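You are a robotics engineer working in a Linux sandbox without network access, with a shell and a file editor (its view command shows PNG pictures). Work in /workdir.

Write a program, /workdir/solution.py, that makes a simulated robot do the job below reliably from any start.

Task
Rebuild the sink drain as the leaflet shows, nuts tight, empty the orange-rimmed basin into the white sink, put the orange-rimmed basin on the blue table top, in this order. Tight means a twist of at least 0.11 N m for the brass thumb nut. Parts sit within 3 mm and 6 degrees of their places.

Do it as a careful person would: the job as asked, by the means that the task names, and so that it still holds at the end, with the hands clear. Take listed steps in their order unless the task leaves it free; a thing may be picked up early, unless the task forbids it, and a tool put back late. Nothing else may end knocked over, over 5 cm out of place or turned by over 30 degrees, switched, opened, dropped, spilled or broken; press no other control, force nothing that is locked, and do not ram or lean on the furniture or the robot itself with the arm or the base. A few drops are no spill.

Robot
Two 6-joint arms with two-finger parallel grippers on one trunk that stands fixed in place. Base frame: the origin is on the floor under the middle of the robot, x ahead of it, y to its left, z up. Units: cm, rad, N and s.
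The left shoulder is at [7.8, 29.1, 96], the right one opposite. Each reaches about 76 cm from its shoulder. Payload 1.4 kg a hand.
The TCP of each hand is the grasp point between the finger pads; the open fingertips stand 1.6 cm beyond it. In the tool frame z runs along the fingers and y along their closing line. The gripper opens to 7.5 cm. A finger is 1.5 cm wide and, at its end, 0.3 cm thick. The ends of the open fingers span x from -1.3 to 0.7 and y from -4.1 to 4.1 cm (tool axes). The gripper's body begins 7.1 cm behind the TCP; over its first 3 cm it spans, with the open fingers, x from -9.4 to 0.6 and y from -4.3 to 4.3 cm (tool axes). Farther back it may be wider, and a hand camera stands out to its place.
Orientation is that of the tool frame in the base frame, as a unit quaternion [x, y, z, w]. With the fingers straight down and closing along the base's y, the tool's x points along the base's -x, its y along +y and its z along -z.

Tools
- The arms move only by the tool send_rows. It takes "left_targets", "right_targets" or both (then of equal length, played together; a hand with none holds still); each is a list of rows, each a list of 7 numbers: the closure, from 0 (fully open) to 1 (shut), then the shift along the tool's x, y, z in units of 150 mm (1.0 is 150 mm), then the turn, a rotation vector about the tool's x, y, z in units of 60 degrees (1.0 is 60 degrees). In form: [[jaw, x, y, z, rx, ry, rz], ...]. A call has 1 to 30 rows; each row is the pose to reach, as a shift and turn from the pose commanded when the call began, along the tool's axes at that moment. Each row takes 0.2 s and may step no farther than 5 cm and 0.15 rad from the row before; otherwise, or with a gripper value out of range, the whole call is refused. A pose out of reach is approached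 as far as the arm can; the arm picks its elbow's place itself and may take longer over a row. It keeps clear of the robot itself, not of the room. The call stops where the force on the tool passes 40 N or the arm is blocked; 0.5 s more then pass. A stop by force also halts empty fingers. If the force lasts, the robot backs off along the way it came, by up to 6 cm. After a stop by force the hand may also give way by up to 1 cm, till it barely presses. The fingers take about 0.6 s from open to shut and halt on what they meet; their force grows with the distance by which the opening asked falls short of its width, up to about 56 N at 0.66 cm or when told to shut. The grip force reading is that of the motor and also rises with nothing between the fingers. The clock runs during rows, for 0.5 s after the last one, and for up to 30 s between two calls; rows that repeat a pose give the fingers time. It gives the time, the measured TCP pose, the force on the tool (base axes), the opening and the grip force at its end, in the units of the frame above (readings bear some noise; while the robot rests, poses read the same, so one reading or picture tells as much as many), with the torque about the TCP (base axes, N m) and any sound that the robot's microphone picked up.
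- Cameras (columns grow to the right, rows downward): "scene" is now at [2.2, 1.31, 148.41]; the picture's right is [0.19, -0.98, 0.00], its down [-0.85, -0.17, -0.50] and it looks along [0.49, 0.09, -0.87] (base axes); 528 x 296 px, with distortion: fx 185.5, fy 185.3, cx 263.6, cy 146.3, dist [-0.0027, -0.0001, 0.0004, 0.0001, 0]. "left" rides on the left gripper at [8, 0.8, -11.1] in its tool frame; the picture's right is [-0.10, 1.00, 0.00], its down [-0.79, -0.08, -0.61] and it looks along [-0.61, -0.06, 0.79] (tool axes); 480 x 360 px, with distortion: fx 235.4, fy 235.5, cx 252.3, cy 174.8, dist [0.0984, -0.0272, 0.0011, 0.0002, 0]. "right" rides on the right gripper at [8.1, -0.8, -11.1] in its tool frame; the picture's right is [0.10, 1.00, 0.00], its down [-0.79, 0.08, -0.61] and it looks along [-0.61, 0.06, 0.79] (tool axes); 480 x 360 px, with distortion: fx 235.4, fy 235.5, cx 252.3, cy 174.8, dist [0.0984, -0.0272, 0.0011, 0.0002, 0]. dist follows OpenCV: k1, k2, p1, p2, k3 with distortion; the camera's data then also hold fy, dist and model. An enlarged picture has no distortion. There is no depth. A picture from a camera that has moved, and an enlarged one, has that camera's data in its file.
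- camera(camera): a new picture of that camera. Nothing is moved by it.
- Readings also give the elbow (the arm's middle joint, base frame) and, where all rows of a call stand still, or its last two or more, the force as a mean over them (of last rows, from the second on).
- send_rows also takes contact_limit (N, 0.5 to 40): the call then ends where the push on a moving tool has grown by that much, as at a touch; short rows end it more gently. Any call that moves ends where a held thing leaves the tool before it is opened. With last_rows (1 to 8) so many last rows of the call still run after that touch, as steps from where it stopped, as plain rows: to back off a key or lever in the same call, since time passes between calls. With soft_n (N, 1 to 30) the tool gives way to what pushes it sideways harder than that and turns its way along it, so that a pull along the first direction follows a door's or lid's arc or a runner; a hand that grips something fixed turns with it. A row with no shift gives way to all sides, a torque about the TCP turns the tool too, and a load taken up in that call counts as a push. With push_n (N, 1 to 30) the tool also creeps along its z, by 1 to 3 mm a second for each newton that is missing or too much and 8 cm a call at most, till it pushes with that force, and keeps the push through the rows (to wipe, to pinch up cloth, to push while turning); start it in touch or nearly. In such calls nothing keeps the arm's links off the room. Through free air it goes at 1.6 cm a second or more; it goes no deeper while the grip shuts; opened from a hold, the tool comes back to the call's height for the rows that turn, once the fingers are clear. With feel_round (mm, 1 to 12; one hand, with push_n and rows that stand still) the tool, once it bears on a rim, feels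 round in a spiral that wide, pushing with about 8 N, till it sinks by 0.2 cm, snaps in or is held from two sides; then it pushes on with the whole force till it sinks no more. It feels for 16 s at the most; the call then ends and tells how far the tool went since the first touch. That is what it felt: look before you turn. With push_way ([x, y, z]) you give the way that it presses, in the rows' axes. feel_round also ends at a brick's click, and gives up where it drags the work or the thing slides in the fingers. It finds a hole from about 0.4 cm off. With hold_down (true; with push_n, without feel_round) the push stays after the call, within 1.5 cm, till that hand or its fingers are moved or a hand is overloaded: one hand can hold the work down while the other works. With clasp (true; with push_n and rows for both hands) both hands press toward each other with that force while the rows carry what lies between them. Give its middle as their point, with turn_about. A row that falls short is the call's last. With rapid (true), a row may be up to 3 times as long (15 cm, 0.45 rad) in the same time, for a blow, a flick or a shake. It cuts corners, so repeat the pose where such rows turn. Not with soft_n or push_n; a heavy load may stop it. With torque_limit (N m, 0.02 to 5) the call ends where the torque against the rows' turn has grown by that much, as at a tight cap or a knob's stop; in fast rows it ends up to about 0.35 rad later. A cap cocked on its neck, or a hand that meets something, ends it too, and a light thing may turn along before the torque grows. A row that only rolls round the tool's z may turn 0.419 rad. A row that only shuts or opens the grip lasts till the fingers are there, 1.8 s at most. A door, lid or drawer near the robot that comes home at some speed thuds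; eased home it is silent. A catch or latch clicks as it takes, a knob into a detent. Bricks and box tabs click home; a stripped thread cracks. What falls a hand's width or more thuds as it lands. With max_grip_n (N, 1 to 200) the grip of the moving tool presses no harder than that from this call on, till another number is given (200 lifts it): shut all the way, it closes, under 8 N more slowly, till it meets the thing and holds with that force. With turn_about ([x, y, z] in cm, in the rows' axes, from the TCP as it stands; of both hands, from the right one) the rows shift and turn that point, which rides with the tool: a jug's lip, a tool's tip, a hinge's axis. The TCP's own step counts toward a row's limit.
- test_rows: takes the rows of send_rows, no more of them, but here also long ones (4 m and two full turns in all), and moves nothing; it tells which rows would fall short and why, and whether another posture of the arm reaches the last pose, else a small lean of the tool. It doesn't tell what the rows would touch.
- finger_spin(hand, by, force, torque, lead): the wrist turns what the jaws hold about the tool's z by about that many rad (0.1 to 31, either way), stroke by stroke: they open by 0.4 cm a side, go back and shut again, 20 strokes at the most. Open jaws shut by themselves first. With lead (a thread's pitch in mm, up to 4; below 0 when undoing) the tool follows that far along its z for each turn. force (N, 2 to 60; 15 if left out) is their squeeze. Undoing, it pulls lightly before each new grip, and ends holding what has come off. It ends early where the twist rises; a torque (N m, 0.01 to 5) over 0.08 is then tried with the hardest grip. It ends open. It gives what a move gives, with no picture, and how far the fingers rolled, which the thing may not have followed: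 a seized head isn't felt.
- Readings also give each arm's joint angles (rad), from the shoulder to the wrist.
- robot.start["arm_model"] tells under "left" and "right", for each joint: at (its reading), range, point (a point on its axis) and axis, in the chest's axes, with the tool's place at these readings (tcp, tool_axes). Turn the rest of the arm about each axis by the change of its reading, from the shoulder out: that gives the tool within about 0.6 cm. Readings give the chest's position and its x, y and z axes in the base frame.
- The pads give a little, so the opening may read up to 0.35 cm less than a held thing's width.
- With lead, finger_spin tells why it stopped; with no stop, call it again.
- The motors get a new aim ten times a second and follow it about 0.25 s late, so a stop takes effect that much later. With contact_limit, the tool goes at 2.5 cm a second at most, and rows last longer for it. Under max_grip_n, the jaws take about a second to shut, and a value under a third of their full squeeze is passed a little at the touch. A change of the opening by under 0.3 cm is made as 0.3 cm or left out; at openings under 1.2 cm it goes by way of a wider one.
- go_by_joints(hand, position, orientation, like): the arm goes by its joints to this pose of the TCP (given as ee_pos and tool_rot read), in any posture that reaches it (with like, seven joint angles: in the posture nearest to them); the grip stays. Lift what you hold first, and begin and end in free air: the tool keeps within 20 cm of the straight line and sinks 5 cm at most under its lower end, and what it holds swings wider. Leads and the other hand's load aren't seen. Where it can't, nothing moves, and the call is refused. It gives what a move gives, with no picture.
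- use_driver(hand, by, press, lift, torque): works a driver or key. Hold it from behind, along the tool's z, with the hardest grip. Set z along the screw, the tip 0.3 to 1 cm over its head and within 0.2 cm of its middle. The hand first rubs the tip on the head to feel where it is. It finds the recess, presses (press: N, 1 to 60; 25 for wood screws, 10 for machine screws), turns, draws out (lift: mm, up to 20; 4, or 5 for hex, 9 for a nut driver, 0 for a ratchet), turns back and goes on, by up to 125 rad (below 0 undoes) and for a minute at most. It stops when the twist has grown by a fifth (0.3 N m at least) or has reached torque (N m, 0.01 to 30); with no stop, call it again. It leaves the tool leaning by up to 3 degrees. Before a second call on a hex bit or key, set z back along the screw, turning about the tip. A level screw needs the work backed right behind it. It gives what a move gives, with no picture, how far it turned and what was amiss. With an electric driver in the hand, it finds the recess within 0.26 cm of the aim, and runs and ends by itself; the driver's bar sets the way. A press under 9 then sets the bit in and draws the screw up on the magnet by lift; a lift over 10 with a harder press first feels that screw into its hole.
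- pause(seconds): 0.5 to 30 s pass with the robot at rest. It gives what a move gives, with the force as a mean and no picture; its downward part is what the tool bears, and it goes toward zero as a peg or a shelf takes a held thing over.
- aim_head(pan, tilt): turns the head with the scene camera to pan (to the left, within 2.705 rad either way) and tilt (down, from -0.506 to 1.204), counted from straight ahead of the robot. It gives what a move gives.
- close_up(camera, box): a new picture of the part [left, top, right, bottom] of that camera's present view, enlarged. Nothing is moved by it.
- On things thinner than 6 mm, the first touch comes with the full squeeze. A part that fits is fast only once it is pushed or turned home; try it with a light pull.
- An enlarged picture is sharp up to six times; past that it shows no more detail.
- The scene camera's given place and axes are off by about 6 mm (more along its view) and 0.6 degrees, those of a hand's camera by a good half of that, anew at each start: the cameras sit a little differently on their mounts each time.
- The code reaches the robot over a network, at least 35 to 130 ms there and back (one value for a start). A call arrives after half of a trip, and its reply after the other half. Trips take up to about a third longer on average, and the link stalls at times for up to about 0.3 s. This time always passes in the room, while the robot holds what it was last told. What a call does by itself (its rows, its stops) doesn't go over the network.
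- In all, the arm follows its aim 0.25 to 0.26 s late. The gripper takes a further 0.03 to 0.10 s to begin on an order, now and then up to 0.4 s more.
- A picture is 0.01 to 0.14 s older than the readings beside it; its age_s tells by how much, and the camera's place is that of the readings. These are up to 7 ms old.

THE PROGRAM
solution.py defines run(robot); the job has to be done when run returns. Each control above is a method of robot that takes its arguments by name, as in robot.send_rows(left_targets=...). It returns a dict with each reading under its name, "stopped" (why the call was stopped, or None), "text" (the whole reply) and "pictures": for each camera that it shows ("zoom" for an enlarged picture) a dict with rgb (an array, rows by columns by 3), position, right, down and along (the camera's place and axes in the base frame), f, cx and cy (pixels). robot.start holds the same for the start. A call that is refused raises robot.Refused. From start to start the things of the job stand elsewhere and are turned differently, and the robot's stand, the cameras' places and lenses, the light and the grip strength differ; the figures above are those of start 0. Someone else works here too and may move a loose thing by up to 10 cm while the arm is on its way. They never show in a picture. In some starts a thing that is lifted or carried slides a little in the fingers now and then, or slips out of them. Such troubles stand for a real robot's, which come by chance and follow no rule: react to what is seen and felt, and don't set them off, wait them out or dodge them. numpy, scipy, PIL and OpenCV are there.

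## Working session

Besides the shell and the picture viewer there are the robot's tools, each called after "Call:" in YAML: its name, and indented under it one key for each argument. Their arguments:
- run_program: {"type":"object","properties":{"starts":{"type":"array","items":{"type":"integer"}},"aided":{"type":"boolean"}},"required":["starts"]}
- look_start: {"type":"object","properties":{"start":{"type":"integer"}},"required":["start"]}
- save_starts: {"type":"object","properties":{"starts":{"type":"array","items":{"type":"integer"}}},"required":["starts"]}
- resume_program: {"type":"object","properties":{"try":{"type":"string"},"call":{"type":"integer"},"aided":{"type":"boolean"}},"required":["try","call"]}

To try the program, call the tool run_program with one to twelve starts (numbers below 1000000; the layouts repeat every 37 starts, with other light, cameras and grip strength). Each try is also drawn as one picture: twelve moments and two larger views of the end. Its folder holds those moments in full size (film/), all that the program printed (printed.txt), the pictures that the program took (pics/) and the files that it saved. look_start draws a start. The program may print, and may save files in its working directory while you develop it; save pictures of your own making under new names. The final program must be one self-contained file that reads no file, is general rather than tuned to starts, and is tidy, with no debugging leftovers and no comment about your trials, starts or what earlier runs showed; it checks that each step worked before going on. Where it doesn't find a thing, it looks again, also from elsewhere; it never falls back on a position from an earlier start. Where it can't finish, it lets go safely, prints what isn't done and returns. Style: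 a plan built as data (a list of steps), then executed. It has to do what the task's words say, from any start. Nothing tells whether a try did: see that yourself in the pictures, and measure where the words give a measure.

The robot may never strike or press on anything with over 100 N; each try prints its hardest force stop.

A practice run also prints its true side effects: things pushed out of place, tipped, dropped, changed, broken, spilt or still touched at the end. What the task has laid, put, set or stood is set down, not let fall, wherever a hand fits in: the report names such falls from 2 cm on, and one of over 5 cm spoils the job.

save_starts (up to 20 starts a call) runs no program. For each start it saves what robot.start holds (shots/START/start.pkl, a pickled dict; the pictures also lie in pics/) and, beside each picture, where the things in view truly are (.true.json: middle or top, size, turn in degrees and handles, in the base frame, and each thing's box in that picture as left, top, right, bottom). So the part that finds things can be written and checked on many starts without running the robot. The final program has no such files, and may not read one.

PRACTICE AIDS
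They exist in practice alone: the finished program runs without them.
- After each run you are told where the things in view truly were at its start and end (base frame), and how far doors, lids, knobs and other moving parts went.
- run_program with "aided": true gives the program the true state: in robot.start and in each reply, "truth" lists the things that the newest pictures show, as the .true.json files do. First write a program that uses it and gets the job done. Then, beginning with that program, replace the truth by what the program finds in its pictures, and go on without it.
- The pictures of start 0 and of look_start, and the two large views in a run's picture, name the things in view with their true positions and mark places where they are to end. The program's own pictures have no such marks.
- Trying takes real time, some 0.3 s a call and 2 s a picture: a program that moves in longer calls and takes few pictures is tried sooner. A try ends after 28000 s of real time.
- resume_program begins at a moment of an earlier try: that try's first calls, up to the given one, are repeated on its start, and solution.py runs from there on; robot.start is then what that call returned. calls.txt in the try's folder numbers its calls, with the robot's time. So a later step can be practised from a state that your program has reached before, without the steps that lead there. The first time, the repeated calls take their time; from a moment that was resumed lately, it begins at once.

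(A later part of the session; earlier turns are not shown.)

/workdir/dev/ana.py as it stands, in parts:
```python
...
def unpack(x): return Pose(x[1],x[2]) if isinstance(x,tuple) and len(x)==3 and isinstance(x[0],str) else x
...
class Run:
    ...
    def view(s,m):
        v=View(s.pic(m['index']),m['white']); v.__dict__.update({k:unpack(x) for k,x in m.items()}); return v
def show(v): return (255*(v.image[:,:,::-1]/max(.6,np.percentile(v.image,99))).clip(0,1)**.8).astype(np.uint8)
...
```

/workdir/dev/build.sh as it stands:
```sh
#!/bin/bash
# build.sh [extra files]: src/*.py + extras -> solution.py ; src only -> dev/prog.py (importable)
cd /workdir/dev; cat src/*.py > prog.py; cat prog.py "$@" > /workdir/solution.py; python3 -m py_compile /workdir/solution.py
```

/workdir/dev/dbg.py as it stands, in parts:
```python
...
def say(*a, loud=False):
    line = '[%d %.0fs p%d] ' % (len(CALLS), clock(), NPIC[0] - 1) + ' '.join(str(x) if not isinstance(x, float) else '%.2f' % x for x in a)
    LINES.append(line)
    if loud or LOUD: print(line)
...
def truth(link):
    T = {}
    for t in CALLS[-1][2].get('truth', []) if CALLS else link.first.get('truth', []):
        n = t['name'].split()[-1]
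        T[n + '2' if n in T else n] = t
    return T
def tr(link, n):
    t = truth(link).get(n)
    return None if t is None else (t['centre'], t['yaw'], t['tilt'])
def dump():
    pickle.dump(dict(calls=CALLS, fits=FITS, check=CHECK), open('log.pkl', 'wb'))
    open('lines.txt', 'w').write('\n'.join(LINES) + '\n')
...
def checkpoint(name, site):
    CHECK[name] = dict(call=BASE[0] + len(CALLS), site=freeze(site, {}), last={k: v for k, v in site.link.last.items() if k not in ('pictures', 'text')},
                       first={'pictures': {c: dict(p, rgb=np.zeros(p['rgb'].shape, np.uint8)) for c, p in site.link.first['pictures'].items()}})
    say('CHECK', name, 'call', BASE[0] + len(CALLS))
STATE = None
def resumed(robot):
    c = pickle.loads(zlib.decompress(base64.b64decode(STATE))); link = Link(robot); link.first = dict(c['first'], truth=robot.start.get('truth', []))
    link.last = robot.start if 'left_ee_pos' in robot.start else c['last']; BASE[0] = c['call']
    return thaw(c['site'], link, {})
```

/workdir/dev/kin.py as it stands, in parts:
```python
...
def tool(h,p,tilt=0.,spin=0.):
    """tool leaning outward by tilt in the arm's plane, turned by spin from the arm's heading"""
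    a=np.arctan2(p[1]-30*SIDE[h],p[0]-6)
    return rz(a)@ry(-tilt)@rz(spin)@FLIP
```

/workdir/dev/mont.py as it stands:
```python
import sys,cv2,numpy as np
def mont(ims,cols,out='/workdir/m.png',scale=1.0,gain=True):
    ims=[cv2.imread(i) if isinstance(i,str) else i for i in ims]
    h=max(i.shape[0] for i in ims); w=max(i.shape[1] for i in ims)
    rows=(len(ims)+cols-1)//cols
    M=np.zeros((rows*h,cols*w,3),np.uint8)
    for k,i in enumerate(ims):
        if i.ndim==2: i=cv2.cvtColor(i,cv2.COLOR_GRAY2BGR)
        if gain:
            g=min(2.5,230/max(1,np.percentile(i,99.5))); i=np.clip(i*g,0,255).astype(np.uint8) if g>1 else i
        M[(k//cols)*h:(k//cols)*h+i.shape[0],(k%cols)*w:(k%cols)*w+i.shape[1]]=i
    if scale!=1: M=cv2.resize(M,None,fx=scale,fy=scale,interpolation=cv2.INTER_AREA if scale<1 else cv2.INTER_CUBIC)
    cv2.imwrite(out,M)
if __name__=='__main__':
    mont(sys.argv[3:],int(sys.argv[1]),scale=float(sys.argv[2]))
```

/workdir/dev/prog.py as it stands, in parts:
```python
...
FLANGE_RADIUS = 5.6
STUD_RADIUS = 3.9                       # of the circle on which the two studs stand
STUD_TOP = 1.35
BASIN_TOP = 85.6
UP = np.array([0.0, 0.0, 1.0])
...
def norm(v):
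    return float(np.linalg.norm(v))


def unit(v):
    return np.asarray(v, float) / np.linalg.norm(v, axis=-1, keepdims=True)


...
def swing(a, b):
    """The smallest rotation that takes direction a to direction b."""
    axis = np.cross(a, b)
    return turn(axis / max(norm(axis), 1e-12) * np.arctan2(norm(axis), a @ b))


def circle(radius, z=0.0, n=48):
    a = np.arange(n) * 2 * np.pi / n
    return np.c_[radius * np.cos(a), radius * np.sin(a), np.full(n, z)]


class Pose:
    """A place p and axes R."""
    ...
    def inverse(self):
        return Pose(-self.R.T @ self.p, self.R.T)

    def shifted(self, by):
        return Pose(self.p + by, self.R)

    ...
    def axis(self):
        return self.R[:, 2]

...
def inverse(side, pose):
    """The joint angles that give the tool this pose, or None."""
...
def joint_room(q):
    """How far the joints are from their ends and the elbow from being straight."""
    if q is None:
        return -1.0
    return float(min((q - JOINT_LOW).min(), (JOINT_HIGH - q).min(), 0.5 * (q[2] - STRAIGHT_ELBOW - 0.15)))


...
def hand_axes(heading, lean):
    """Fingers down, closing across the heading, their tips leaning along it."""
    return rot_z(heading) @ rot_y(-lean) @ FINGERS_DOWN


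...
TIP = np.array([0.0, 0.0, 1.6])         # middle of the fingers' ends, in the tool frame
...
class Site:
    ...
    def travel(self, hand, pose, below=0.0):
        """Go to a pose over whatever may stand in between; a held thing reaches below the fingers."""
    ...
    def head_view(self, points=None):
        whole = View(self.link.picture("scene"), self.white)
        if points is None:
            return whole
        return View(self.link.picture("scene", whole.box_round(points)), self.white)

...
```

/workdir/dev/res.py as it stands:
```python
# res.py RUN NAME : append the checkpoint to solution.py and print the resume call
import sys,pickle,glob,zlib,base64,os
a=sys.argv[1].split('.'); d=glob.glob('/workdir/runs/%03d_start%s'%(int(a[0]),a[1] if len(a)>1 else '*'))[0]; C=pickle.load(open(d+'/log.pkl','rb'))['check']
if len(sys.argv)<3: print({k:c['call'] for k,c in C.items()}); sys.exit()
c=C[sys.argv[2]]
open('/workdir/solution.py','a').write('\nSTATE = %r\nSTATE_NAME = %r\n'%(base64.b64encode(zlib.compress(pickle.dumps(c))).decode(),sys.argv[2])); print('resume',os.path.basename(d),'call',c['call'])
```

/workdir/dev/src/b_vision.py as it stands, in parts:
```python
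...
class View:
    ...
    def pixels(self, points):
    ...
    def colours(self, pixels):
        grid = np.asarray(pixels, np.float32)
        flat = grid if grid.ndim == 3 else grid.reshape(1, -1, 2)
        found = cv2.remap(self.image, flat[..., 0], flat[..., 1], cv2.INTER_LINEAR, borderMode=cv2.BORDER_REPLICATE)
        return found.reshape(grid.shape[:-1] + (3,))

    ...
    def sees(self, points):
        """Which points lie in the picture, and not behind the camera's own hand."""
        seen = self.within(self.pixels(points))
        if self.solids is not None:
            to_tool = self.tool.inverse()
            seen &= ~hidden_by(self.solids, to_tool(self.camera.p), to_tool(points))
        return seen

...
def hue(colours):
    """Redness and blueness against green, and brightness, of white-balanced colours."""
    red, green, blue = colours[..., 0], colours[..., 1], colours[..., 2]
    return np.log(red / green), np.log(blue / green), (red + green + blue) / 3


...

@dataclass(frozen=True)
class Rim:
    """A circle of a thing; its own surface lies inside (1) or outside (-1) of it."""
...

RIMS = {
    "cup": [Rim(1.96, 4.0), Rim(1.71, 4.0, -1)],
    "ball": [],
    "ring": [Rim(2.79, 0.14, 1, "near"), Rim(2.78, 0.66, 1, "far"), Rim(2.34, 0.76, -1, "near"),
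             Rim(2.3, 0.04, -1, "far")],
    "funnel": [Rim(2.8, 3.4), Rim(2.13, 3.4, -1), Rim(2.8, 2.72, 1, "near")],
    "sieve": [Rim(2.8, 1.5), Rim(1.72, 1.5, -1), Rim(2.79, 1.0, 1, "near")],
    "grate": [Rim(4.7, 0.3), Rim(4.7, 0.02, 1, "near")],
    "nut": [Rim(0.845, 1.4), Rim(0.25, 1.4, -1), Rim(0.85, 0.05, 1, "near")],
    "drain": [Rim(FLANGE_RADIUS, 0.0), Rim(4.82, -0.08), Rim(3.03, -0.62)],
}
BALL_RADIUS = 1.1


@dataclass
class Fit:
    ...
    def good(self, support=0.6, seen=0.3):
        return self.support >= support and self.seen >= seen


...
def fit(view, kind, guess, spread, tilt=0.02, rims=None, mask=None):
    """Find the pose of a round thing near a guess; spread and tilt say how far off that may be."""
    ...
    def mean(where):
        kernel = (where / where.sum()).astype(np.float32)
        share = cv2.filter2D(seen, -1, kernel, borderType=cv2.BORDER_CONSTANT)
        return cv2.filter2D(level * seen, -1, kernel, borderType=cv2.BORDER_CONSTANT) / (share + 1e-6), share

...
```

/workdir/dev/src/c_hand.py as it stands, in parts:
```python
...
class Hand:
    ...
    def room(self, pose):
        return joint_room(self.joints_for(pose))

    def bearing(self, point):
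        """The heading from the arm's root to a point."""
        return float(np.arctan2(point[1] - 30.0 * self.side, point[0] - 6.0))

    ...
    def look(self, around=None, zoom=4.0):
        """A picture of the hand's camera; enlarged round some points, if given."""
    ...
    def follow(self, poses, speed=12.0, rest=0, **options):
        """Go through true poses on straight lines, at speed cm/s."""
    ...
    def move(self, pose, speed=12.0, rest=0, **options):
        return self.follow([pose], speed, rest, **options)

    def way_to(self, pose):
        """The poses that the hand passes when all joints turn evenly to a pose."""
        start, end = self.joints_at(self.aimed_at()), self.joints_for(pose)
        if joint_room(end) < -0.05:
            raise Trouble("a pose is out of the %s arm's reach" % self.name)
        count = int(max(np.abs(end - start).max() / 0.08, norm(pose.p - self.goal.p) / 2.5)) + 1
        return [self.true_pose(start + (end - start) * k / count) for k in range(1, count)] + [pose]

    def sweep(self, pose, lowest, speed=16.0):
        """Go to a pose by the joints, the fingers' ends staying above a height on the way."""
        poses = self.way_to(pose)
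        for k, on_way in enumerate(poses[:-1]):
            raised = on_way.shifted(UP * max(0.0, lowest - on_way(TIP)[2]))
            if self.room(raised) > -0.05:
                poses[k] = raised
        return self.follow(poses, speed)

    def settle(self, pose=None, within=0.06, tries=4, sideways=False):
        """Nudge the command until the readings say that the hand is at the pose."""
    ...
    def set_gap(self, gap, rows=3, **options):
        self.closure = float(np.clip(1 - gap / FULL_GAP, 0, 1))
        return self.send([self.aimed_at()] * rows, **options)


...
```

```bash
cd /workdir/dev; python3 - <<'EOF'
p='src/b_vision.py'; s=open(p).read()
a=s.index('RIMS = {'); b=s.index('@dataclass\nclass Fit')
s=s[:a]+'''RIMS = {
    "cup": [Rim(2.01, 4.0), Rim(1.755, 4.0, -1)],
    "ball": [],
    "ring": [Rim(2.9, 0.13, 1, "near"), Rim(2.89, 0.67, 1, "far"), Rim(2.44, 0.77, -1, "near"),
             Rim(2.4, 0.03, -1, "far")],
    "funnel": [Rim(2.89, 3.4), Rim(2.2, 3.4, -1), Rim(2.89, 2.7, 1, "near")],
    "sieve": [Rim(2.9, 1.5), Rim(1.78, 1.5, -1), Rim(2.89, 0.98, 1, "near")],
    "grate": [Rim(4.7, 0.3), Rim(4.7, 0.02, 1, "near")],
    "nut": [Rim(0.88, 1.4), Rim(0.26, 1.4, -1), Rim(0.885, 0.0, 1, "near")],
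    "drain": [Rim(FLANGE_RADIUS, 0.0), Rim(4.82, -0.08), Rim(3.03, -0.62)],
}
BALL_RADIUS = 1.08


'''+s[b:]
open(p,'w').write(s)
p='src/c_hand.py'; s=open(p).read()
s=s.replace('''        poses = self.way_to(pose)
        for k, on_way in enumerate(poses[:-1]):
            raised = on_way.shifted(UP * max(0.0, lowest - on_way(TIP)[2]))
            if self.room(raised) > -0.05:
                poses[k] = raised
        return self.follow(poses, speed)
''','''        for _ in range(3):
            poses = self.way_to(pose)
            for k, on_way in enumerate(poses[:-1]):
                raised = on_way.shifted(UP * max(0.0, lowest - on_way(TIP)[2]))
                if self.room(raised) > -0.05:
                    poses[k] = raised
            if self.follow(poses, speed):
                return True
        return False
''')
open(p,'w').write(s)
EOF
cat > t6.py <<'EOF'
def around(c,r,h): return c+np.vstack([circle(r,0,12),circle(r,h,12)])
def tips_at(p,heading,lean): return Pose(p,hand_axes(heading,lean))@Pose(-TIP)
def st(h,n,tag): say(tag,'gap',h.gap,'grip',h.grip_force,'F',h.force,'tip',h.pose()(TIP),'truth',tr(h.link,n))
def pick(s,h,n,c,R,H,ends,pre,hold,lean,turned=0,**o):
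    hd=h.bearing(c)+turned
    h.set_gap(pre,rows=1); s.travel(h,tips_at(c+UP*(H+1.5),hd,lean)); h.settle()
    f=fit(h.look(around(c,R+2,H)),n,Pose(c),0.7,0.02); c=f.pose.p
    h.settle(tips_at(c+UP*(H+0.6),hd,lean))
    f=fit(h.look(around(c,R+1,H)),n,Pose(c),0.3,0.02); c=f.pose.p
    h.settle(tips_at(c+UP*ends,hd,lean),tries=2); h.look(around(c,R+1,H)); st(h,n,'down')
    h.set_gap(hold,rows=5,**o); h.look(around(c,R+1,H)); st(h,n,'gripped')
    h.move(h.goal.shifted(UP*2),5,rest=2); c=c+UP*2
    v=h.look(around(c,R+1,H)); f=fit(v,n,Pose(c),0.3,0.08); st(h,n,'lifted')
    held=v.tool.inverse()@f.pose; say('held',held.p,'tilt',np.degrees(f.pose.axis[:2]))
    return held
def place(s,h,n,held,R,H,seat,release,lean,turned=0,first=2.5):
    hd=h.bearing(s.drain)+turned; Rt=hand_axes(hd,lean); d=s.drain
    Rt=swing(Rt@held.axis,UP)@Rt
    pose=lambda z: Pose(d+UP*z-Rt@held.p,Rt)
    s.travel(h,pose(first),H); h.settle()
    for z in (first,max(seat,0.0 if H<3 else -1.0)):
        h.settle(pose(z))
        v=h.look(np.vstack([around(d,6,0),around(d+UP*z,R,H)]))
        f=fit(v,n,v.tool@held,0.2,0.04)
        g=fit(v,'drain',Pose(d),0.3,0.01)
        say('drain',g.pose.p-s.drain,g.support,'part',f.pose.p-g.pose.p,np.degrees(f.pose.axis[:2]),f.support); st(h,n,'z%.1f'%z)
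        if g.support>.35: d=g.pose.p
        if f.good(): held=v.tool.inverse()@f.pose
    h.settle(pose(z)); ok=h.move(pose(seat),2.5,rest=2,contact_limit=8); h.look(around(d,6,0)); st(h,n,'seated %s'%ok)
    h.set_gap(release,rows=4); st(h,n,'released')
    h.move(h.goal.shifted(UP*(71-h.goal(TIP)[2])),5,rest=1); h.look(around(d,6,0)); st(h,n,'up')
def run(robot):
    try:
        s=resumed(robot); h=s.left; s.head_view(); T=truth(s.link)
        T=dict(T,**{k:dict(centre=v) for k,v in dict(cup=[49.6,16.8],ball=[44.6,33.5],ring=[40.5,25.5],funnel=[58.5,22.4],sieve=[39.5,48.7]).items()})
        at=lambda n:np.r_[T[n]['centre'][:2],74]+[1.15,-0.9,0]
        held=pick(s,h,'cup',at('cup'),2.2,4,3.0,1.3,2.4,0.36); checkpoint('cupheld',s)
        place(s,h,'cup',held,2.2,4,-6.8,1.3,0.36); checkpoint('cup',s)
    except Exception: print(traceback.format_exc()[-900:])
    finally: dump()
EOF
./build.sh dbg.py t6.py; python3 res.py 12.1 cal
```

```text
resume 012_start1 call 52
```

Call:
resume_program:
  try: "012_start1"
  call: 52
  aided: true

```text
start 1: the program ran to its end; ended at 135 s after 48 calls; force stops 0; side effects: none; picture: runs/013_start1/film.png
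truly, at the start (base frame, cm): teal trap cup middle [49.6, 16.8, 76.0], turned -38.0 degrees; orange float ball middle [44.6, 33.5, 75.1], turned -16.0 degrees; black seal ring middle [40.5, 25.5, 74.4], turned 169.0 degrees; blue dip funnel middle [58.5, 22.4, 75.7], turned -53.0 degrees; yellow hair sieve middle [39.5, 48.7, 74.7], turned 149.0 degrees; cream drain grate middle [55.4, 37.0, 75.1], turned -18.0 degrees; brass thumb nut middle [36.7, 35.5, 74.7], turned -50.0 degrees; brass thumb nut middle [31.3, 21.0, 74.7], turned -17.0 degrees; orange-rimmed basin middle [52.6, -47.5, 79.8], turned -40.0 degrees; blue table top top [57.9, -5.0, 74.0], turned -90.0 degrees; grey ball rest middle [30.9, 28.0, 74.2], turned -90.0 degrees
truly, at the end (base frame, cm): teal trap cup middle [46.9, -4.9, 61.3], turned -60.0 degrees; orange float ball middle [44.6, 33.5, 75.1], turned -16.0 degrees; black seal ring middle [40.5, 25.5, 74.4], turned 169.0 degrees; yellow hair sieve middle [39.5, 48.7, 74.7], turned 149.0 degrees; cream drain grate middle [55.4, 37.0, 75.1], turned -18.0 degrees; brass thumb nut middle [36.7, 35.5, 74.7], turned -50.0 degrees; brass thumb nut middle [31.3, 21.0, 74.7], turned -17.0 degrees; orange-rimmed basin middle [52.6, -47.5, 79.8], turned -40.0 degrees; blue table top top [57.9, -5.0, 74.0], turned -90.0 degrees; grey ball rest middle [30.9, 28.0, 74.2], turned -90.0 degrees; drain leaflet middle [79.3, 25.0, 87.3], turned -91.0 degrees
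```

```bash
cd /workdir; ls runs | tail -2; cat runs/013*/lines.txt | cut -c1-200; ls runs/013*/pics | grep png | tr '\n' ' '
```

```text
012_start8
013_start1
      fit#0 p4 cup at [50.96 15.81 73.97] d [ 0.21 -0.09 -0.03] tilt [ 0.4 -0.5] sup 0.96 seen 0.84 err 0.35
      fit#1 p5 cup at [50.96 15.81 73.98] d [-0.    0.01  0.01] tilt [ 0.3 -0.6] sup 0.95 seen 0.81 err 0.43
[20 100s p6] down gap 1.29 grip 0.10 F [-4.4  0.9  1. ] tip [50.98 15.92 76.9 ] truth ([49.6, 16.8, 76.0], -38.0, 0)
[22 106s p7] gripped gap 1.85 grip 0.00 F [ 0.6 -0.3  0. ] tip [51.   15.77 76.85] truth ([49.5, 16.9, 76.1], -39.0, 2)
      fit#2 p8 cup at [50.66 15.98 75.42] d [-0.3   0.16 -0.55] tilt [ 0.7 -0.4] sup 0.81 seen 0.58 err 0.26
[24 108s p8] lifted gap 1.88 grip 0.00 F [-0.7  0.3 -0.8] tip [50.7  15.96 78.48] truth ([49.2, 17.0, 77.7], -39.0, 1)
[24 108s p8] held [1.07 0.   4.47] tilt [ 0.72 -0.43]
[24 108s p8] CHECK cupheld call 76
      fit#3 p9 cup at [48.11 -6.34 69.46] d [-0.03 -0.05 -0.06] tilt [0.7 0.1] sup 0.71 seen 0.57 err 0.24
      fit#4 p9 drain at [48.14 -6.26 66.98] d [ 0.09  0.1  -0.02] tilt [0.1 0.2] sup 0.63 seen 1.00 err 0.30
[32 117s p9] drain [ 0.09  0.1  -0.02] 0.63 part [-0.04 -0.08  2.48] [0.66 0.09] 0.71
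[32 117s p9] z2.5 gap 1.91 grip 0.00 F [0.3 0.1 1. ] tip [48.08 -6.3  72.56] truth ([46.8, -5.0, 71.5], -62.0, 1)
      fit#5 p10 cup at [48.12 -6.24 65.87] d [-0.07 -0.    0.  ] tilt [1.2 0.5] sup 0.79 seen 0.58 err 0.29
      fit#6 p10 drain at [48.14 -6.27 66.96] d [-0.   -0.01 -0.02] tilt [0.1 0.1] sup 0.61 seen 0.91 err 0.24
[38 122s p10] drain [ 0.09  0.09 -0.04] 0.61 part [-0.02  0.04 -1.09] [1.18 0.48] 0.79
[38 122s p10] z-1.0 gap 1.91 grip 0.10 F [-0.5  0.5 -0.6] tip [48.19 -6.15 68.99] truth ([46.8, -4.8, 67.9], -63.0, 1)
[45 131s p11] seated True gap 1.91 grip 0.00 F [-1.   1.2  0.6] tip [48.18 -6.39 63.62] truth ([46.9, -4.9, 62.5], -62.0, 2)
[46 132s p11] released gap 1.32 grip 0.10 F [-0.7  0.5  0.7] tip [48.2  -6.36 63.55] truth ([46.9, -4.9, 61.3], -60.0, 0)
[48 135s p12] up gap 1.32 grip 0.00 F [ 1.  -0.7 -0.8] tip [48.23 -6.24 70.74] truth ([46.9, -4.9, 61.3], -60.0, 0)
[48 135s p12] CHECK cup call 100
065_zoom.png 066_scene.png 076_zoom.png 083_zoom.png 088_zoom.png 091_zoom.png 093_zoom.png 102_zoom.png 109_zoom.png 117_zoom.png 121_zoom.png 
```

```bash
cd /workdir/dev; python3 ana.py 13 "4:13" 3 1.0; grep -c . ../runs/013_start1/calls.txt; tail -3 ../runs/013_start1/calls.txt
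```

```text
100
98 132.2 s send_rows
99 134.6 s send_rows
100 134.7 s close_up
```

View /workdir/m.png

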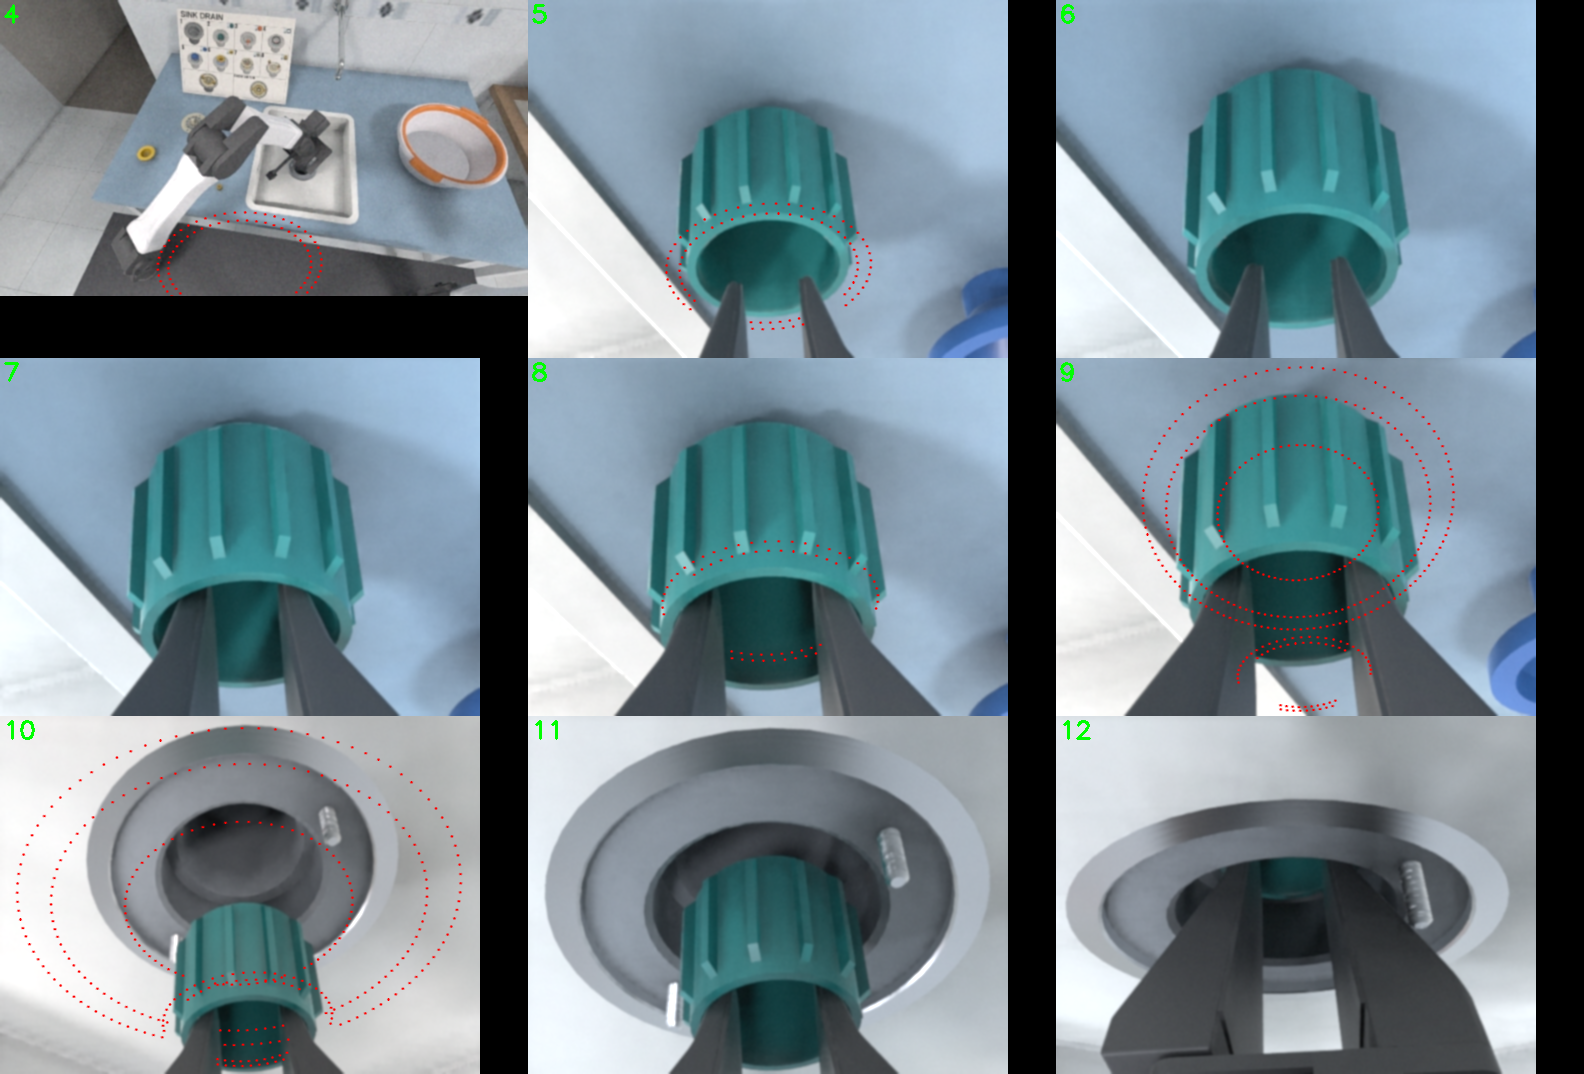

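```bash
cd /workdir/dev; sed -i "s/pickle.dump(dict(calls=CALLS, fits=FITS, check=CHECK)/pickle.dump(dict(calls=CALLS, fits=FITS, check=CHECK, npic=NPIC[0])/" dbg.py
sed -i "s/        s.off=len.*/        s.off=len(s.pics)-getattr(s,'npic',len(s.pics))/" ana.py
python3 - <<'EOF'
s=open('t6.py').read()
a=s.index("        held=pick(s,h,'cup'"); b=s.index("    except Exception")
s=s[:a]+'''        held=pick(s,h,'ball',at('ball'),1.1,2.2,0.8,3.6,1.6,0.36); checkpoint('ballheld',s)
        place(s,h,'ball',held,1.1,2.2,-5.4,2.5,0.36); checkpoint('ball',s)
        held=pick(s,h,'ring',at('ring'),2.9,.8,0.36,3.0,4.3,0.36); checkpoint('ringheld',s)
        place(s,h,'ring',held,2.9,.8,-3.0,3.0,0.36); checkpoint('ring',s)
        held=pick(s,h,'funnel',at('funnel'),2.9,3.4,2.75,2.4,3.7,0.36); checkpoint('funnelheld',s)
        place(s,h,'funnel',held,2.9,3.4,-4.9,2.4,0.36); checkpoint('funnel',s)
        held=pick(s,h,'sieve',at('sieve'),2.9,1.5,0.75,1.4,2.7,0.36); checkpoint('sieveheld',s)
        place(s,h,'sieve',held,2.9,1.5,-2.4,1.4,0.36); checkpoint('sieve',s)
'''+s[b:]
s=s.replace("s.head_view(); T=truth(s.link)","T={}").replace("max(seat,0.0 if H<3 else -1.0)","0.2 if H<3 else -1.5")
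open('t6.py','w').write(s)
EOF
./build.sh dbg.py t6.py; python3 res.py 13 cup
```

```text
resume 013_start1 call 100
```

Call:
resume_program:
  try: "013_start1"
  call: 100
  aided: true

```text
start 1: the program ran to its end; ended at 347 s after 191 calls; force stops 3, the hardest at 44 N; side effects: none; picture: runs/014_start1/film.png
truly, at the start (base frame, cm): teal trap cup middle [49.6, 16.8, 76.0], turned -38.0 degrees; orange float ball middle [44.6, 33.5, 75.1], turned -16.0 degrees; black seal ring middle [40.5, 25.5, 74.4], turned 169.0 degrees; blue dip funnel middle [58.5, 22.4, 75.7], turned -53.0 degrees; yellow hair sieve middle [39.5, 48.7, 74.7], turned 149.0 degrees; cream drain grate middle [55.4, 37.0, 75.1], turned -18.0 degrees; brass thumb nut middle [36.7, 35.5, 74.7], turned -50.0 degrees; brass thumb nut middle [31.3, 21.0, 74.7], turned -17.0 degrees; orange-rimmed basin middle [52.6, -47.5, 79.8], turned -40.0 degrees; blue table top top [57.9, -5.0, 74.0], turned -90.0 degrees; grey ball rest middle [30.9, 28.0, 74.2], turned -90.0 degrees
truly, at the end (base frame, cm): blue dip funnel middle [60.2, 27.4, 75.7], turned -50.0 degrees; yellow hair sieve middle [46.9, -4.9, 63.9], turned 78.0 degrees; cream drain grate middle [55.4, 37.0, 75.1], turned -18.0 degrees; brass thumb nut middle [36.7, 35.5, 74.7], turned -50.0 degrees; brass thumb nut middle [31.3, 21.0, 74.7], turned -17.0 degrees; orange-rimmed basin middle [52.6, -47.5, 79.8], turned -40.0 degrees; drain leaflet middle [79.3, 25.0, 87.3], turned -91.0 degrees
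```

```bash
cd /workdir; grep -v "fit#" runs/014*/lines.txt | cut -c1-200; cd dev; python3 ana.py 14 "3:39" 9 0.42
```

```text
[17 152s p5] down gap 3.63 grip 0.00 F [-0.5  0.   0.5] tip [46.19 32.65 74.43] truth ([44.6, 33.5, 75.1], -16.0, 0)
[19 154s p6] gripped gap 2.01 grip 48.40 F [-1.2  0.3  0. ] tip [46.25 32.62 74.46] truth ([44.6, 33.6, 75.1], -16.0, 0)
[21 156s p7] lifted gap 2.01 grip 48.90 F [ 0.3  0.2 -0.7] tip [46.03 32.6  76.24] truth ([44.4, 33.5, 76.9], -16.0, 0)
[21 156s p7] held [ 0.29 -0.03  2.23] tilt [-0.62 -0.07]
[21 156s p7] CHECK ballheld call 121
[34 171s p8] drain [ 0.06  0.03 -0.04] 0.66 part [ 0.13 -0.13  2.85] [-0.24  0.27] 0.82
[34 171s p8] z2.5 gap 2.01 grip 49.30 F [-0.2  0.3 -0.3] tip [48.29 -6.55 70.47] truth ([47.0, -5.1, 70.8], -60.0, 2)
[40 176s p9] drain [ 0.04  0.   -0.01] 0.64 part [-0.05  0.01 -0.26] [ 0.45 -0.07] 0.62
[40 176s p9] z0.2 gap 2.01 grip 49.40 F [ 0.7  0.  -0.8] tip [48.   -6.31 67.44] truth ([46.7, -4.9, 67.7], -60.0, 2)
[47 184s p10] seated True gap 2.01 grip 48.70 F [-0.6  0.7  0.2] tip [48.29 -6.55 63.01] truth ([47.0, -5.0, 63.3], -60.0, 2)
[48 186s p10] released gap 2.38 grip 0.10 F [-1.4  1.1  2.1] tip [48.29 -6.59 63.04] truth ([47.1, -5.1, 60.8], -60.0, 1)
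[50 188s p11] up gap 2.38 grip 0.10 F [ 1.2 -0.9 -1. ] tip [48.04 -6.32 70.78] truth ([46.8, -5.4, 68.5], -57.0, 29)
[50 188s p11] CHECK ball call 150
[60 205s p12]   >> send_rows stopped in row 3 (left hand): the force on the tool passed its limit at 44 N (the readings are from after the stop); the commanded pose is now the measured one
[64 209s p13]   >> send_rows stopped in row 2 (left hand): the force on the tool passed its limit at 42 N (the readings are from after the stop); the commanded pose is now the measured one
[65 209s p14] down gap 2.38 grip 0.10 F [ 0.5 -0.5  0.8] tip [44.69 24.02 77.44] truth ([43.0, 25.1, 74.4], 167.0, 0)
[67 215s p15] gripped gap 2.41 grip 0.10 F [-0.6 -0.7  2.7] tip [44.67 24.04 77.39] truth ([43.0, 25.1, 74.4], 167.0, 0)
[69 216s p16] lifted gap 2.41 grip 0.10 F [-0.3  0.7 -1. ] tip [44.25 24.12 78.56] truth ([42.8, 25.1, 74.4], 166.0, 0)
[69 216s p16] held [ 2.67 -0.31  3.4 ] tilt [5.41 5.91]
[69 216s p16] CHECK ringheld call 169
[82 231s p17] drain [0.09 0.06 0.01] 0.56 part [ 0.26 -0.17  2.8 ] [1.57 0.  ] 0.04
[82 231s p17] z2.5 gap 2.41 grip 0.10 F [-0.3 -0.4 -0.4] tip [49.23 -7.38 72.49] truth None
[86 234s p18] drain [0.12 0.08 0.03] 0.54 part [-0.13 -0.35  0.36] [-0.23 -2.29] 0.09
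[86 234s p18] z0.2 gap 2.41 grip 0.00 F [ 0.2 -1.  -0.2] tip [49.24 -7.25 70.09] truth None
[88 236s p18]   >> send_rows stopped in row 4 (left hand): the force on the tool changed by as much as was asked; the commanded pose now lies on the row's line, as far along as the tool got
[89 236s p19] seated False gap 2.41 grip 0.10 F [-2.   0.7 -0.8] tip [48.96 -7.06 69.47] truth None
[90 242s p19] released gap 2.41 grip 0.10 F [-1.8  1.   1.7] tip [49.02 -7.11 69.56] truth None
[92 244s p20] up gap 2.41 grip 0.00 F [ 1.3 -1.5 -0.6] tip [49.04 -7.04 70.61] truth None
[92 244s p20] CHECK ring call 192
[111 263s p23] down gap 2.34 grip 0.10 F [1.2 0.  8. ] tip [61.16 21.45 77.62] truth ([60.2, 27.4, 75.7], -50.0, 0)
[113 265s p24] gripped gap 3.66 grip 0.40 F [-0.7  0.   3.3] tip [58.48 21.76 75.35] truth ([60.2, 27.4, 75.7], -50.0, 0)
[115 266s p25] lifted gap 3.66 grip 0.10 F [ 0.9 -0.7  0.3] tip [56.96 22.14 75.4 ] truth ([60.2, 27.4, 75.7], -50.0, 0)
[115 266s p25] held [-2.79 -0.04  2.06] tilt [0. 0.]
[115 266s p25] CHECK funnelheld call 215
[128 281s p26] drain [ 0.04  0.11 -0.04] 0.71 part [ 0.07 -0.02  2.61] [0.1  0.01] 0.00
[128 281s p26] z2.5 gap 3.66 grip 0.00 F [-0.4  0.1 -1.2] tip [46.01 -4.44 69.3 ] truth None
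[134 286s p27] drain [-0.1   0.04 -0.23] 0.63 part [ 0.15 -0.01  0.17] [ 0.7  -0.64] 0.00
[134 286s p27] z-1.5 gap 3.63 grip 0.00 F [-9.9  5.5 25.5] tip [45.97 -4.48 66.69] truth None
[137 290s p27]   >> send_rows stopped in row 2 (left hand): the force on the tool passed its limit at 40 N (the readings are from after the stop); the commanded pose is now the measured one
[138 291s p27]   >> send_rows stopped in row 3 (left hand): the force on the tool changed by as much as was asked; the commanded pose now lies on the row's line, as far along as the tool got
[139 291s p28] seated False gap 3.66 grip 0.00 F [ 0.9 -0.3  1.1] tip [45.79 -4.42 66.92] truth None
[140 292s p28] released gap 2.44 grip 0.10 F [ 1.4 -1.7  0.5] tip [45.85 -4.31 66.93] truth None
[142 294s p29] up gap 2.44 grip 0.10 F [ 4.1 -3.3 -1.3] tip [45.68 -4.2  70.5 ] truth None
[142 294s p29] CHECK funnel call 242
[161 314s p32] down gap 1.45 grip 0.00 F [0.7 0.3 0.1] tip [40.81 47.97 74.57] truth ([39.5, 48.7, 74.7], 150.0, 0)
[163 316s p33] gripped gap 2.44 grip 0.20 F [ 0.5 -0.6 -0.5] tip [40.96 48.05 74.74] truth ([39.3, 48.7, 74.8], 146.0, 1)
[165 318s p34] lifted gap 2.44 grip 0.00 F [ 0.3  0.2 -0.8] tip [40.61 47.91 76.28] truth ([39.0, 48.5, 76.3], 146.0, 0)
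[165 318s p34] held [0.26 0.01 2.5 ] tilt [5.52 1.64]
[165 318s p34] CHECK sieveheld call 265
[178 334s p35] drain [ 0.08  0.05 -0.01] 0.57 part [-0.21  0.14  2.43] [-4.23  4.24] 0.85
[178 334s p35] z2.5 gap 2.44 grip 0.00 F [ 0.3 -0.2  0.3] tip [47.91 -6.24 70.32] truth ([46.6, -4.8, 70.0], 78.0, 6)
[184 339s p36] drain [ 0.05  0.03 -0.03] 0.59 part [-0.12  0.08  0.06] [-3.88  4.19] 0.84
[184 339s p36] z0.2 gap 2.44 grip 0.10 F [ 0.6  0.1 -0.4] tip [48.05 -6.28 67.91] truth ([46.7, -4.9, 67.6], 78.0, 6)
[188 344s p37] seated True gap 2.44 grip 0.00 F [-0.2  0.5  0.4] tip [48.15 -6.39 65.57] truth ([46.9, -4.9, 65.2], 78.0, 6)
[189 345s p37] released gap 1.45 grip 0.10 F [-1.1  0.  -0.2] tip [48.22 -6.43 65.59] truth ([46.9, -4.9, 63.9], 78.0, 0)
[191 347s p38] up gap 1.45 grip 0.00 F [-0.7 -0.1 -1.2] tip [48.16 -6.27 70.54] truth ([46.9, -4.9, 63.9], 78.0, 0)
[191 347s p38] CHECK sieve call 291
```

View /workdir/m.png

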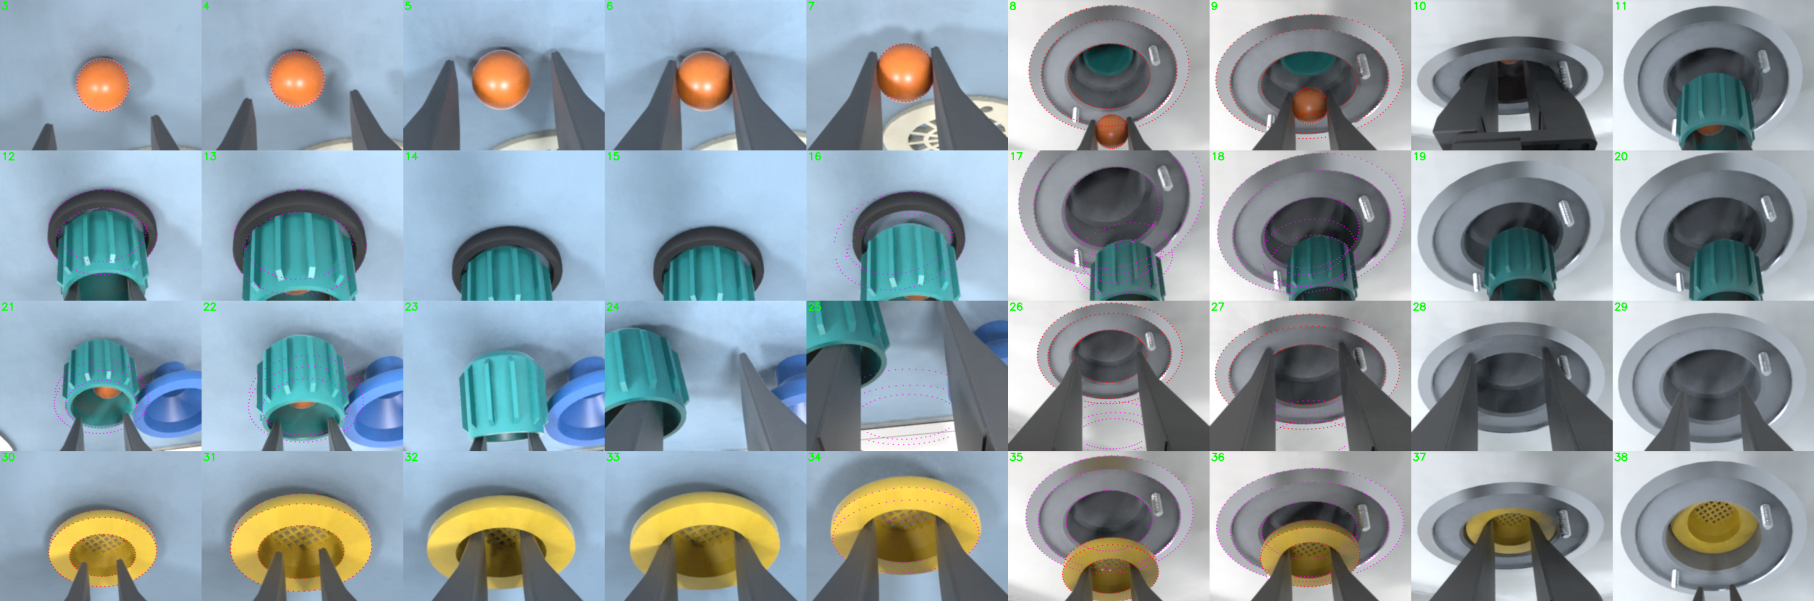

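```bash
cd /workdir/dev
cat > b7.py <<'EOF'
from ana import *
ims=[]
for name in ('12.1','12.8'):
    R=Run(name); last=None; k=0
    for f in R.fits:
        m=f['view']
        if f['kind']!='drain' or m['index']<17 or m['index']==last: continue
        last=m['index']; v=R.view(m); P=unpack(f['pose'])
        for sgn in (1,-1):
            c=P([0,3.9*sgn,0]); side=unit(np.cross(UP,c-v.camera.p))
            a,z=np.meshgrid(np.arange(-.8,.8,.01),np.arange(2.0,-1,-.01))
            im=(v.colours(v.pixels(c-a[...,None]*side+z[...,None]*UP))[...,::-1]*230).clip(0,255).astype(np.uint8)
            for zz in (-.42,1.35): cv2.line(im,(0,int((2-zz)*100)),(30,int((2-zz)*100)),(0,0,255))
            for aa in (-.25,.25): cv2.line(im,(int(80+aa*100),0),(int(80+aa*100),40),(0,0,255))
            d=c-v.camera.p; cv2.putText(im,'%d %d'%(np.degrees(np.arctan2(d[1],d[0])),np.degrees(np.arcsin(-unit(d)[2]))),(3,295),0,0.6,(0,255,0),2); ims.append(im)
mont(ims,14,scale=.8,gain=False)
EOF
python3 b7.py
```

```text
(no output)
```

View /workdir/m.png

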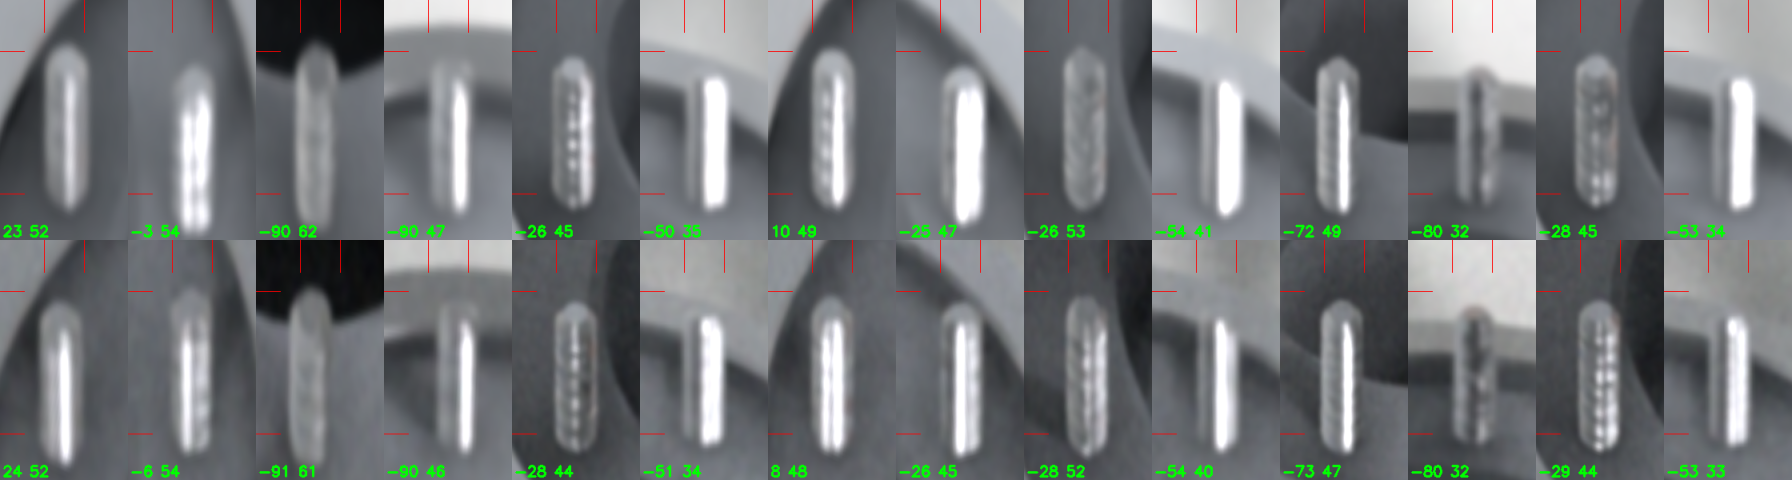

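```bash
cd /workdir/dev; sed -i 's/^STUD_RADIUS = 3.9 /STUD_RADIUS = 3.85/; s/^STUD_TOP = 1.35/STUD_TOP = 1.05/' src/a_base.py; cat >> src/b_vision.py <<'EOF'


def stud_scores(view, drain, angles, radius=STUD_RADIUS):
    """For each direction, how well the sides of two studs that stand along it show."""
    scores = np.zeros(len(angles))
    for way in (0, np.pi):
        feet = drain(radius * np.c_[np.cos(angles + way), np.sin(angles + way), 0 * angles])
        across = unit(np.cross(UP, feet - view.camera.p))[:, None]
        middles = feet[:, None] + np.linspace(0.0, 0.8, 9)[:, None] * UP
        seen = view.sees(middles.reshape(-1, 3)).reshape(middles.shape[:2])
        for side in (-1, 1):
            inner, outer = (np.log(hue(view.colours(view.pixels(middles + side * r * across)))[2]) for r in (0.21, 0.29))
            scores += (np.tanh(np.abs(inner - outer) / 0.15) * seen).mean(1)
    return scores


def peak(places, scores):
    """Where the scores are highest, finer than their steps."""
    best = scores.argmax()
    weights = np.clip(scores - (0.8 * scores[best] + 0.2 * np.median(scores)), 0, None)
    weights[np.abs(np.arange(len(scores)) - best) > 12] = 0
    return float(weights @ places / max(weights.sum(), 1e-9))


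def find_holes(view, grate, near=None):
    """The direction in which the grate's two holes lie, or None."""
    angles = np.arange(-1.7, 1.7, 0.01) if near is None else near + np.arange(-0.3, 0.3, 0.005)
    scores, count = np.zeros(len(angles)), np.zeros(len(angles))
    for way in (0, np.pi):
        middles = np.c_[STUD_RADIUS * np.cos(angles + way), STUD_RADIUS * np.sin(angles + way), 0.16 + 0 * angles]
        inner, outer = (Pose(grate.p, swing(UP, grate.axis))(middles[:, None] + shape)
                        for shape in (np.vstack([circle(0.1, n=4), circle(0.22, n=10)]), circle(0.56, 0.14, 14)))
        seen = view.sees(outer.reshape(-1, 3)).reshape(outer.shape[:2]).mean(1) > 0.7
        plate = np.median(view.colours(view.pixels(outer)), 1)
        scores += seen * np.linalg.norm(np.log(view.colours(view.pixels(inner)) / plate[:, None]), axis=-1).mean(1)
        count += seen
    scores /= np.maximum(count, 1) ** 0.5
    return peak(angles, scores) if scores.max() > max(0.2, 2.5 * np.median(scores)) else None
EOF
./build.sh; cat > b8.py <<'EOF'
from ana import *
for name in ('12.1','12.8'):
    R=Run(name); last=None; A=np.pi/2+np.arange(-.2,.2,.004); S={}
    for f in R.fits:
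        m=f['view']
        if m['index']<7 or m['index']==last: continue
        last=m['index']; v=R.view(m); P=unpack(f['pose'])
        if f['kind']=='drain':
            for r in (3.7,3.75,3.8,3.85,3.9,3.95): S[m['index']<15,r]=S.get((m['index']<15,r),0)+stud_scores(v,P,A,r)
            print(m['index'],'%.1f'%np.degrees(peak(A,stud_scores(v,P,A))),end='; ')
        if f['kind']=='grate' and f['support']>.5:
            P=fit(v,'grate',P,.3).pose; print('holes',np.degrees(find_holes(v,P)),[t['yaw'] for t in R.calls[3][2]['truth'] if 'grate' in t['name']])
    print(); print([(k,round(np.degrees(peak(A,s)),1),round(s.max(),1)) for k,s in S.items()])
EOF
python3 b8.py | sed 's/np.float64//g'
cat > b9.py <<'EOF'
from prog import *
for lean in (0,.12,.24,.36,.45,.55,.65):
    out=[]
    for d in (44,48,50,52,54,56,58,60,62,64):
        ok=[joint_room(inverse(1,Pose([6+d,30,67.6],hand_axes(h,lean))@Pose(-TIP)))>0.06 for h in np.radians(np.arange(-180,180,2))]
        best=cur=0
        for o in ok: cur=cur+1 if o else 0; best=max(best,cur)
        out.append('%d:%3d'%(d,2*best))
    R=lambda z:max(d for d in np.arange(30,70,.2) if any(joint_room(inverse(1,Pose([6+d,30,z],hand_axes(h,lean))@Pose(-TIP)))>0.06 for h in np.radians(np.arange(-120,121,20))))
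    print(lean,' '.join(out),' reach z63/z67/z75/z79 %.1f %.1f %.1f %.1f'%(R(63),R(67),R(75),R(79)))
EOF
python3 b9.py
```

```text
9 96.7; 12 91.4; 13 89.5; 14 91.5; 15 87.9; 18 90.1; 19 89.2; 20 88.1; holes -19.68435149715854 [-18.0]
holes -19.10500958689012 [-18.0]
41 88.8; 42 87.8; 43 88.5; 44 87.8; 
[((True, 3.7), (87.5), (8.7)), ((True, 3.75), (92.2), (9.4)), ((True, 3.8), (97.3), (9.8)), ((True, 3.85), (91.0), (10.5)), ((True, 3.9), (95.2), (10.6)), ((True, 3.95), (91.3), (11.0)), ((False, 3.7), (87.7), (19.0)), ((False, 3.75), (83.7), (18.9)), ((False, 3.8), (88.2), (21.3)), ((False, 3.85), (88.7), (25.9)), ((False, 3.9), (89.0), (29.1)), ((False, 3.95), (89.6), (27.5))]
9 92.8; 12 92.4; 13 89.9; 14 92.3; 15 88.4; 18 91.7; 19 88.1; 20 89.1; holes 44.39706867983641 [-134.0]
holes 45.036632406297564 [-134.0]
holes 45.61630352612924 [-134.0]
41 89.1; 42 88.7; 43 89.4; 44 88.8; 
[((True, 3.7), (92.5), (10.3)), ((True, 3.75), (92.7), (11.3)), ((True, 3.8), (92.6), (11.1)), ((True, 3.85), (92.4), (12.3)), ((True, 3.9), (91.9), (13.1)), ((True, 3.95), (90.4), (12.6)), ((False, 3.7), (88.4), (20.9)), ((False, 3.75), (88.0), (22.8)), ((False, 3.8), (88.3), (24.3)), ((False, 3.85), (88.9), (26.7)), ((False, 3.9), (89.7), (28.0)), ((False, 3.95), (90.1), (26.8))]
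0 44:238 48:238 50: 72 52: 40 54: 14 56:  0 58:  0 60:  0 62:  0 64:  0  reach z63/z67/z75/z79 53.2 53.6 53.4 53.0
0.12 44:234 48:234 50:234 52: 84 54:  0 56:  0 58:  0 60:  0 62:  0 64:  0  reach z63/z67/z75/z79 52.8 53.2 53.0 52.4
0.24 44:226 48:226 50:226 52:226 54:122 56:  0 58:  0 60:  0 62:  0 64:  0  reach z63/z67/z75/z79 54.4 54.8 54.6 54.0
0.36 44:222 48:222 50:222 52:202 54:154 56:106 58:  0 60:  0 62:  0 64:  0  reach z63/z67/z75/z79 57.4 57.8 57.8 57.2
0.45 44:214 48:214 50:218 52:190 54:158 56:130 58: 90 60: 30 62:  0 64:  0  reach z63/z67/z75/z79 59.6 60.0 60.0 59.6
0.55 44:210 48:210 50:206 52:182 54:162 56:138 58:114 60: 86 62: 42 64:  0  reach z63/z67/z75/z79 62.0 62.4 62.6 62.2
0.65 44:202 48:202 50:194 52:178 54:158 56:142 58:126 60:106 62: 82 64: 46  reach z63/z67/z75/z79 64.0 64.8 65.0 64.8
```

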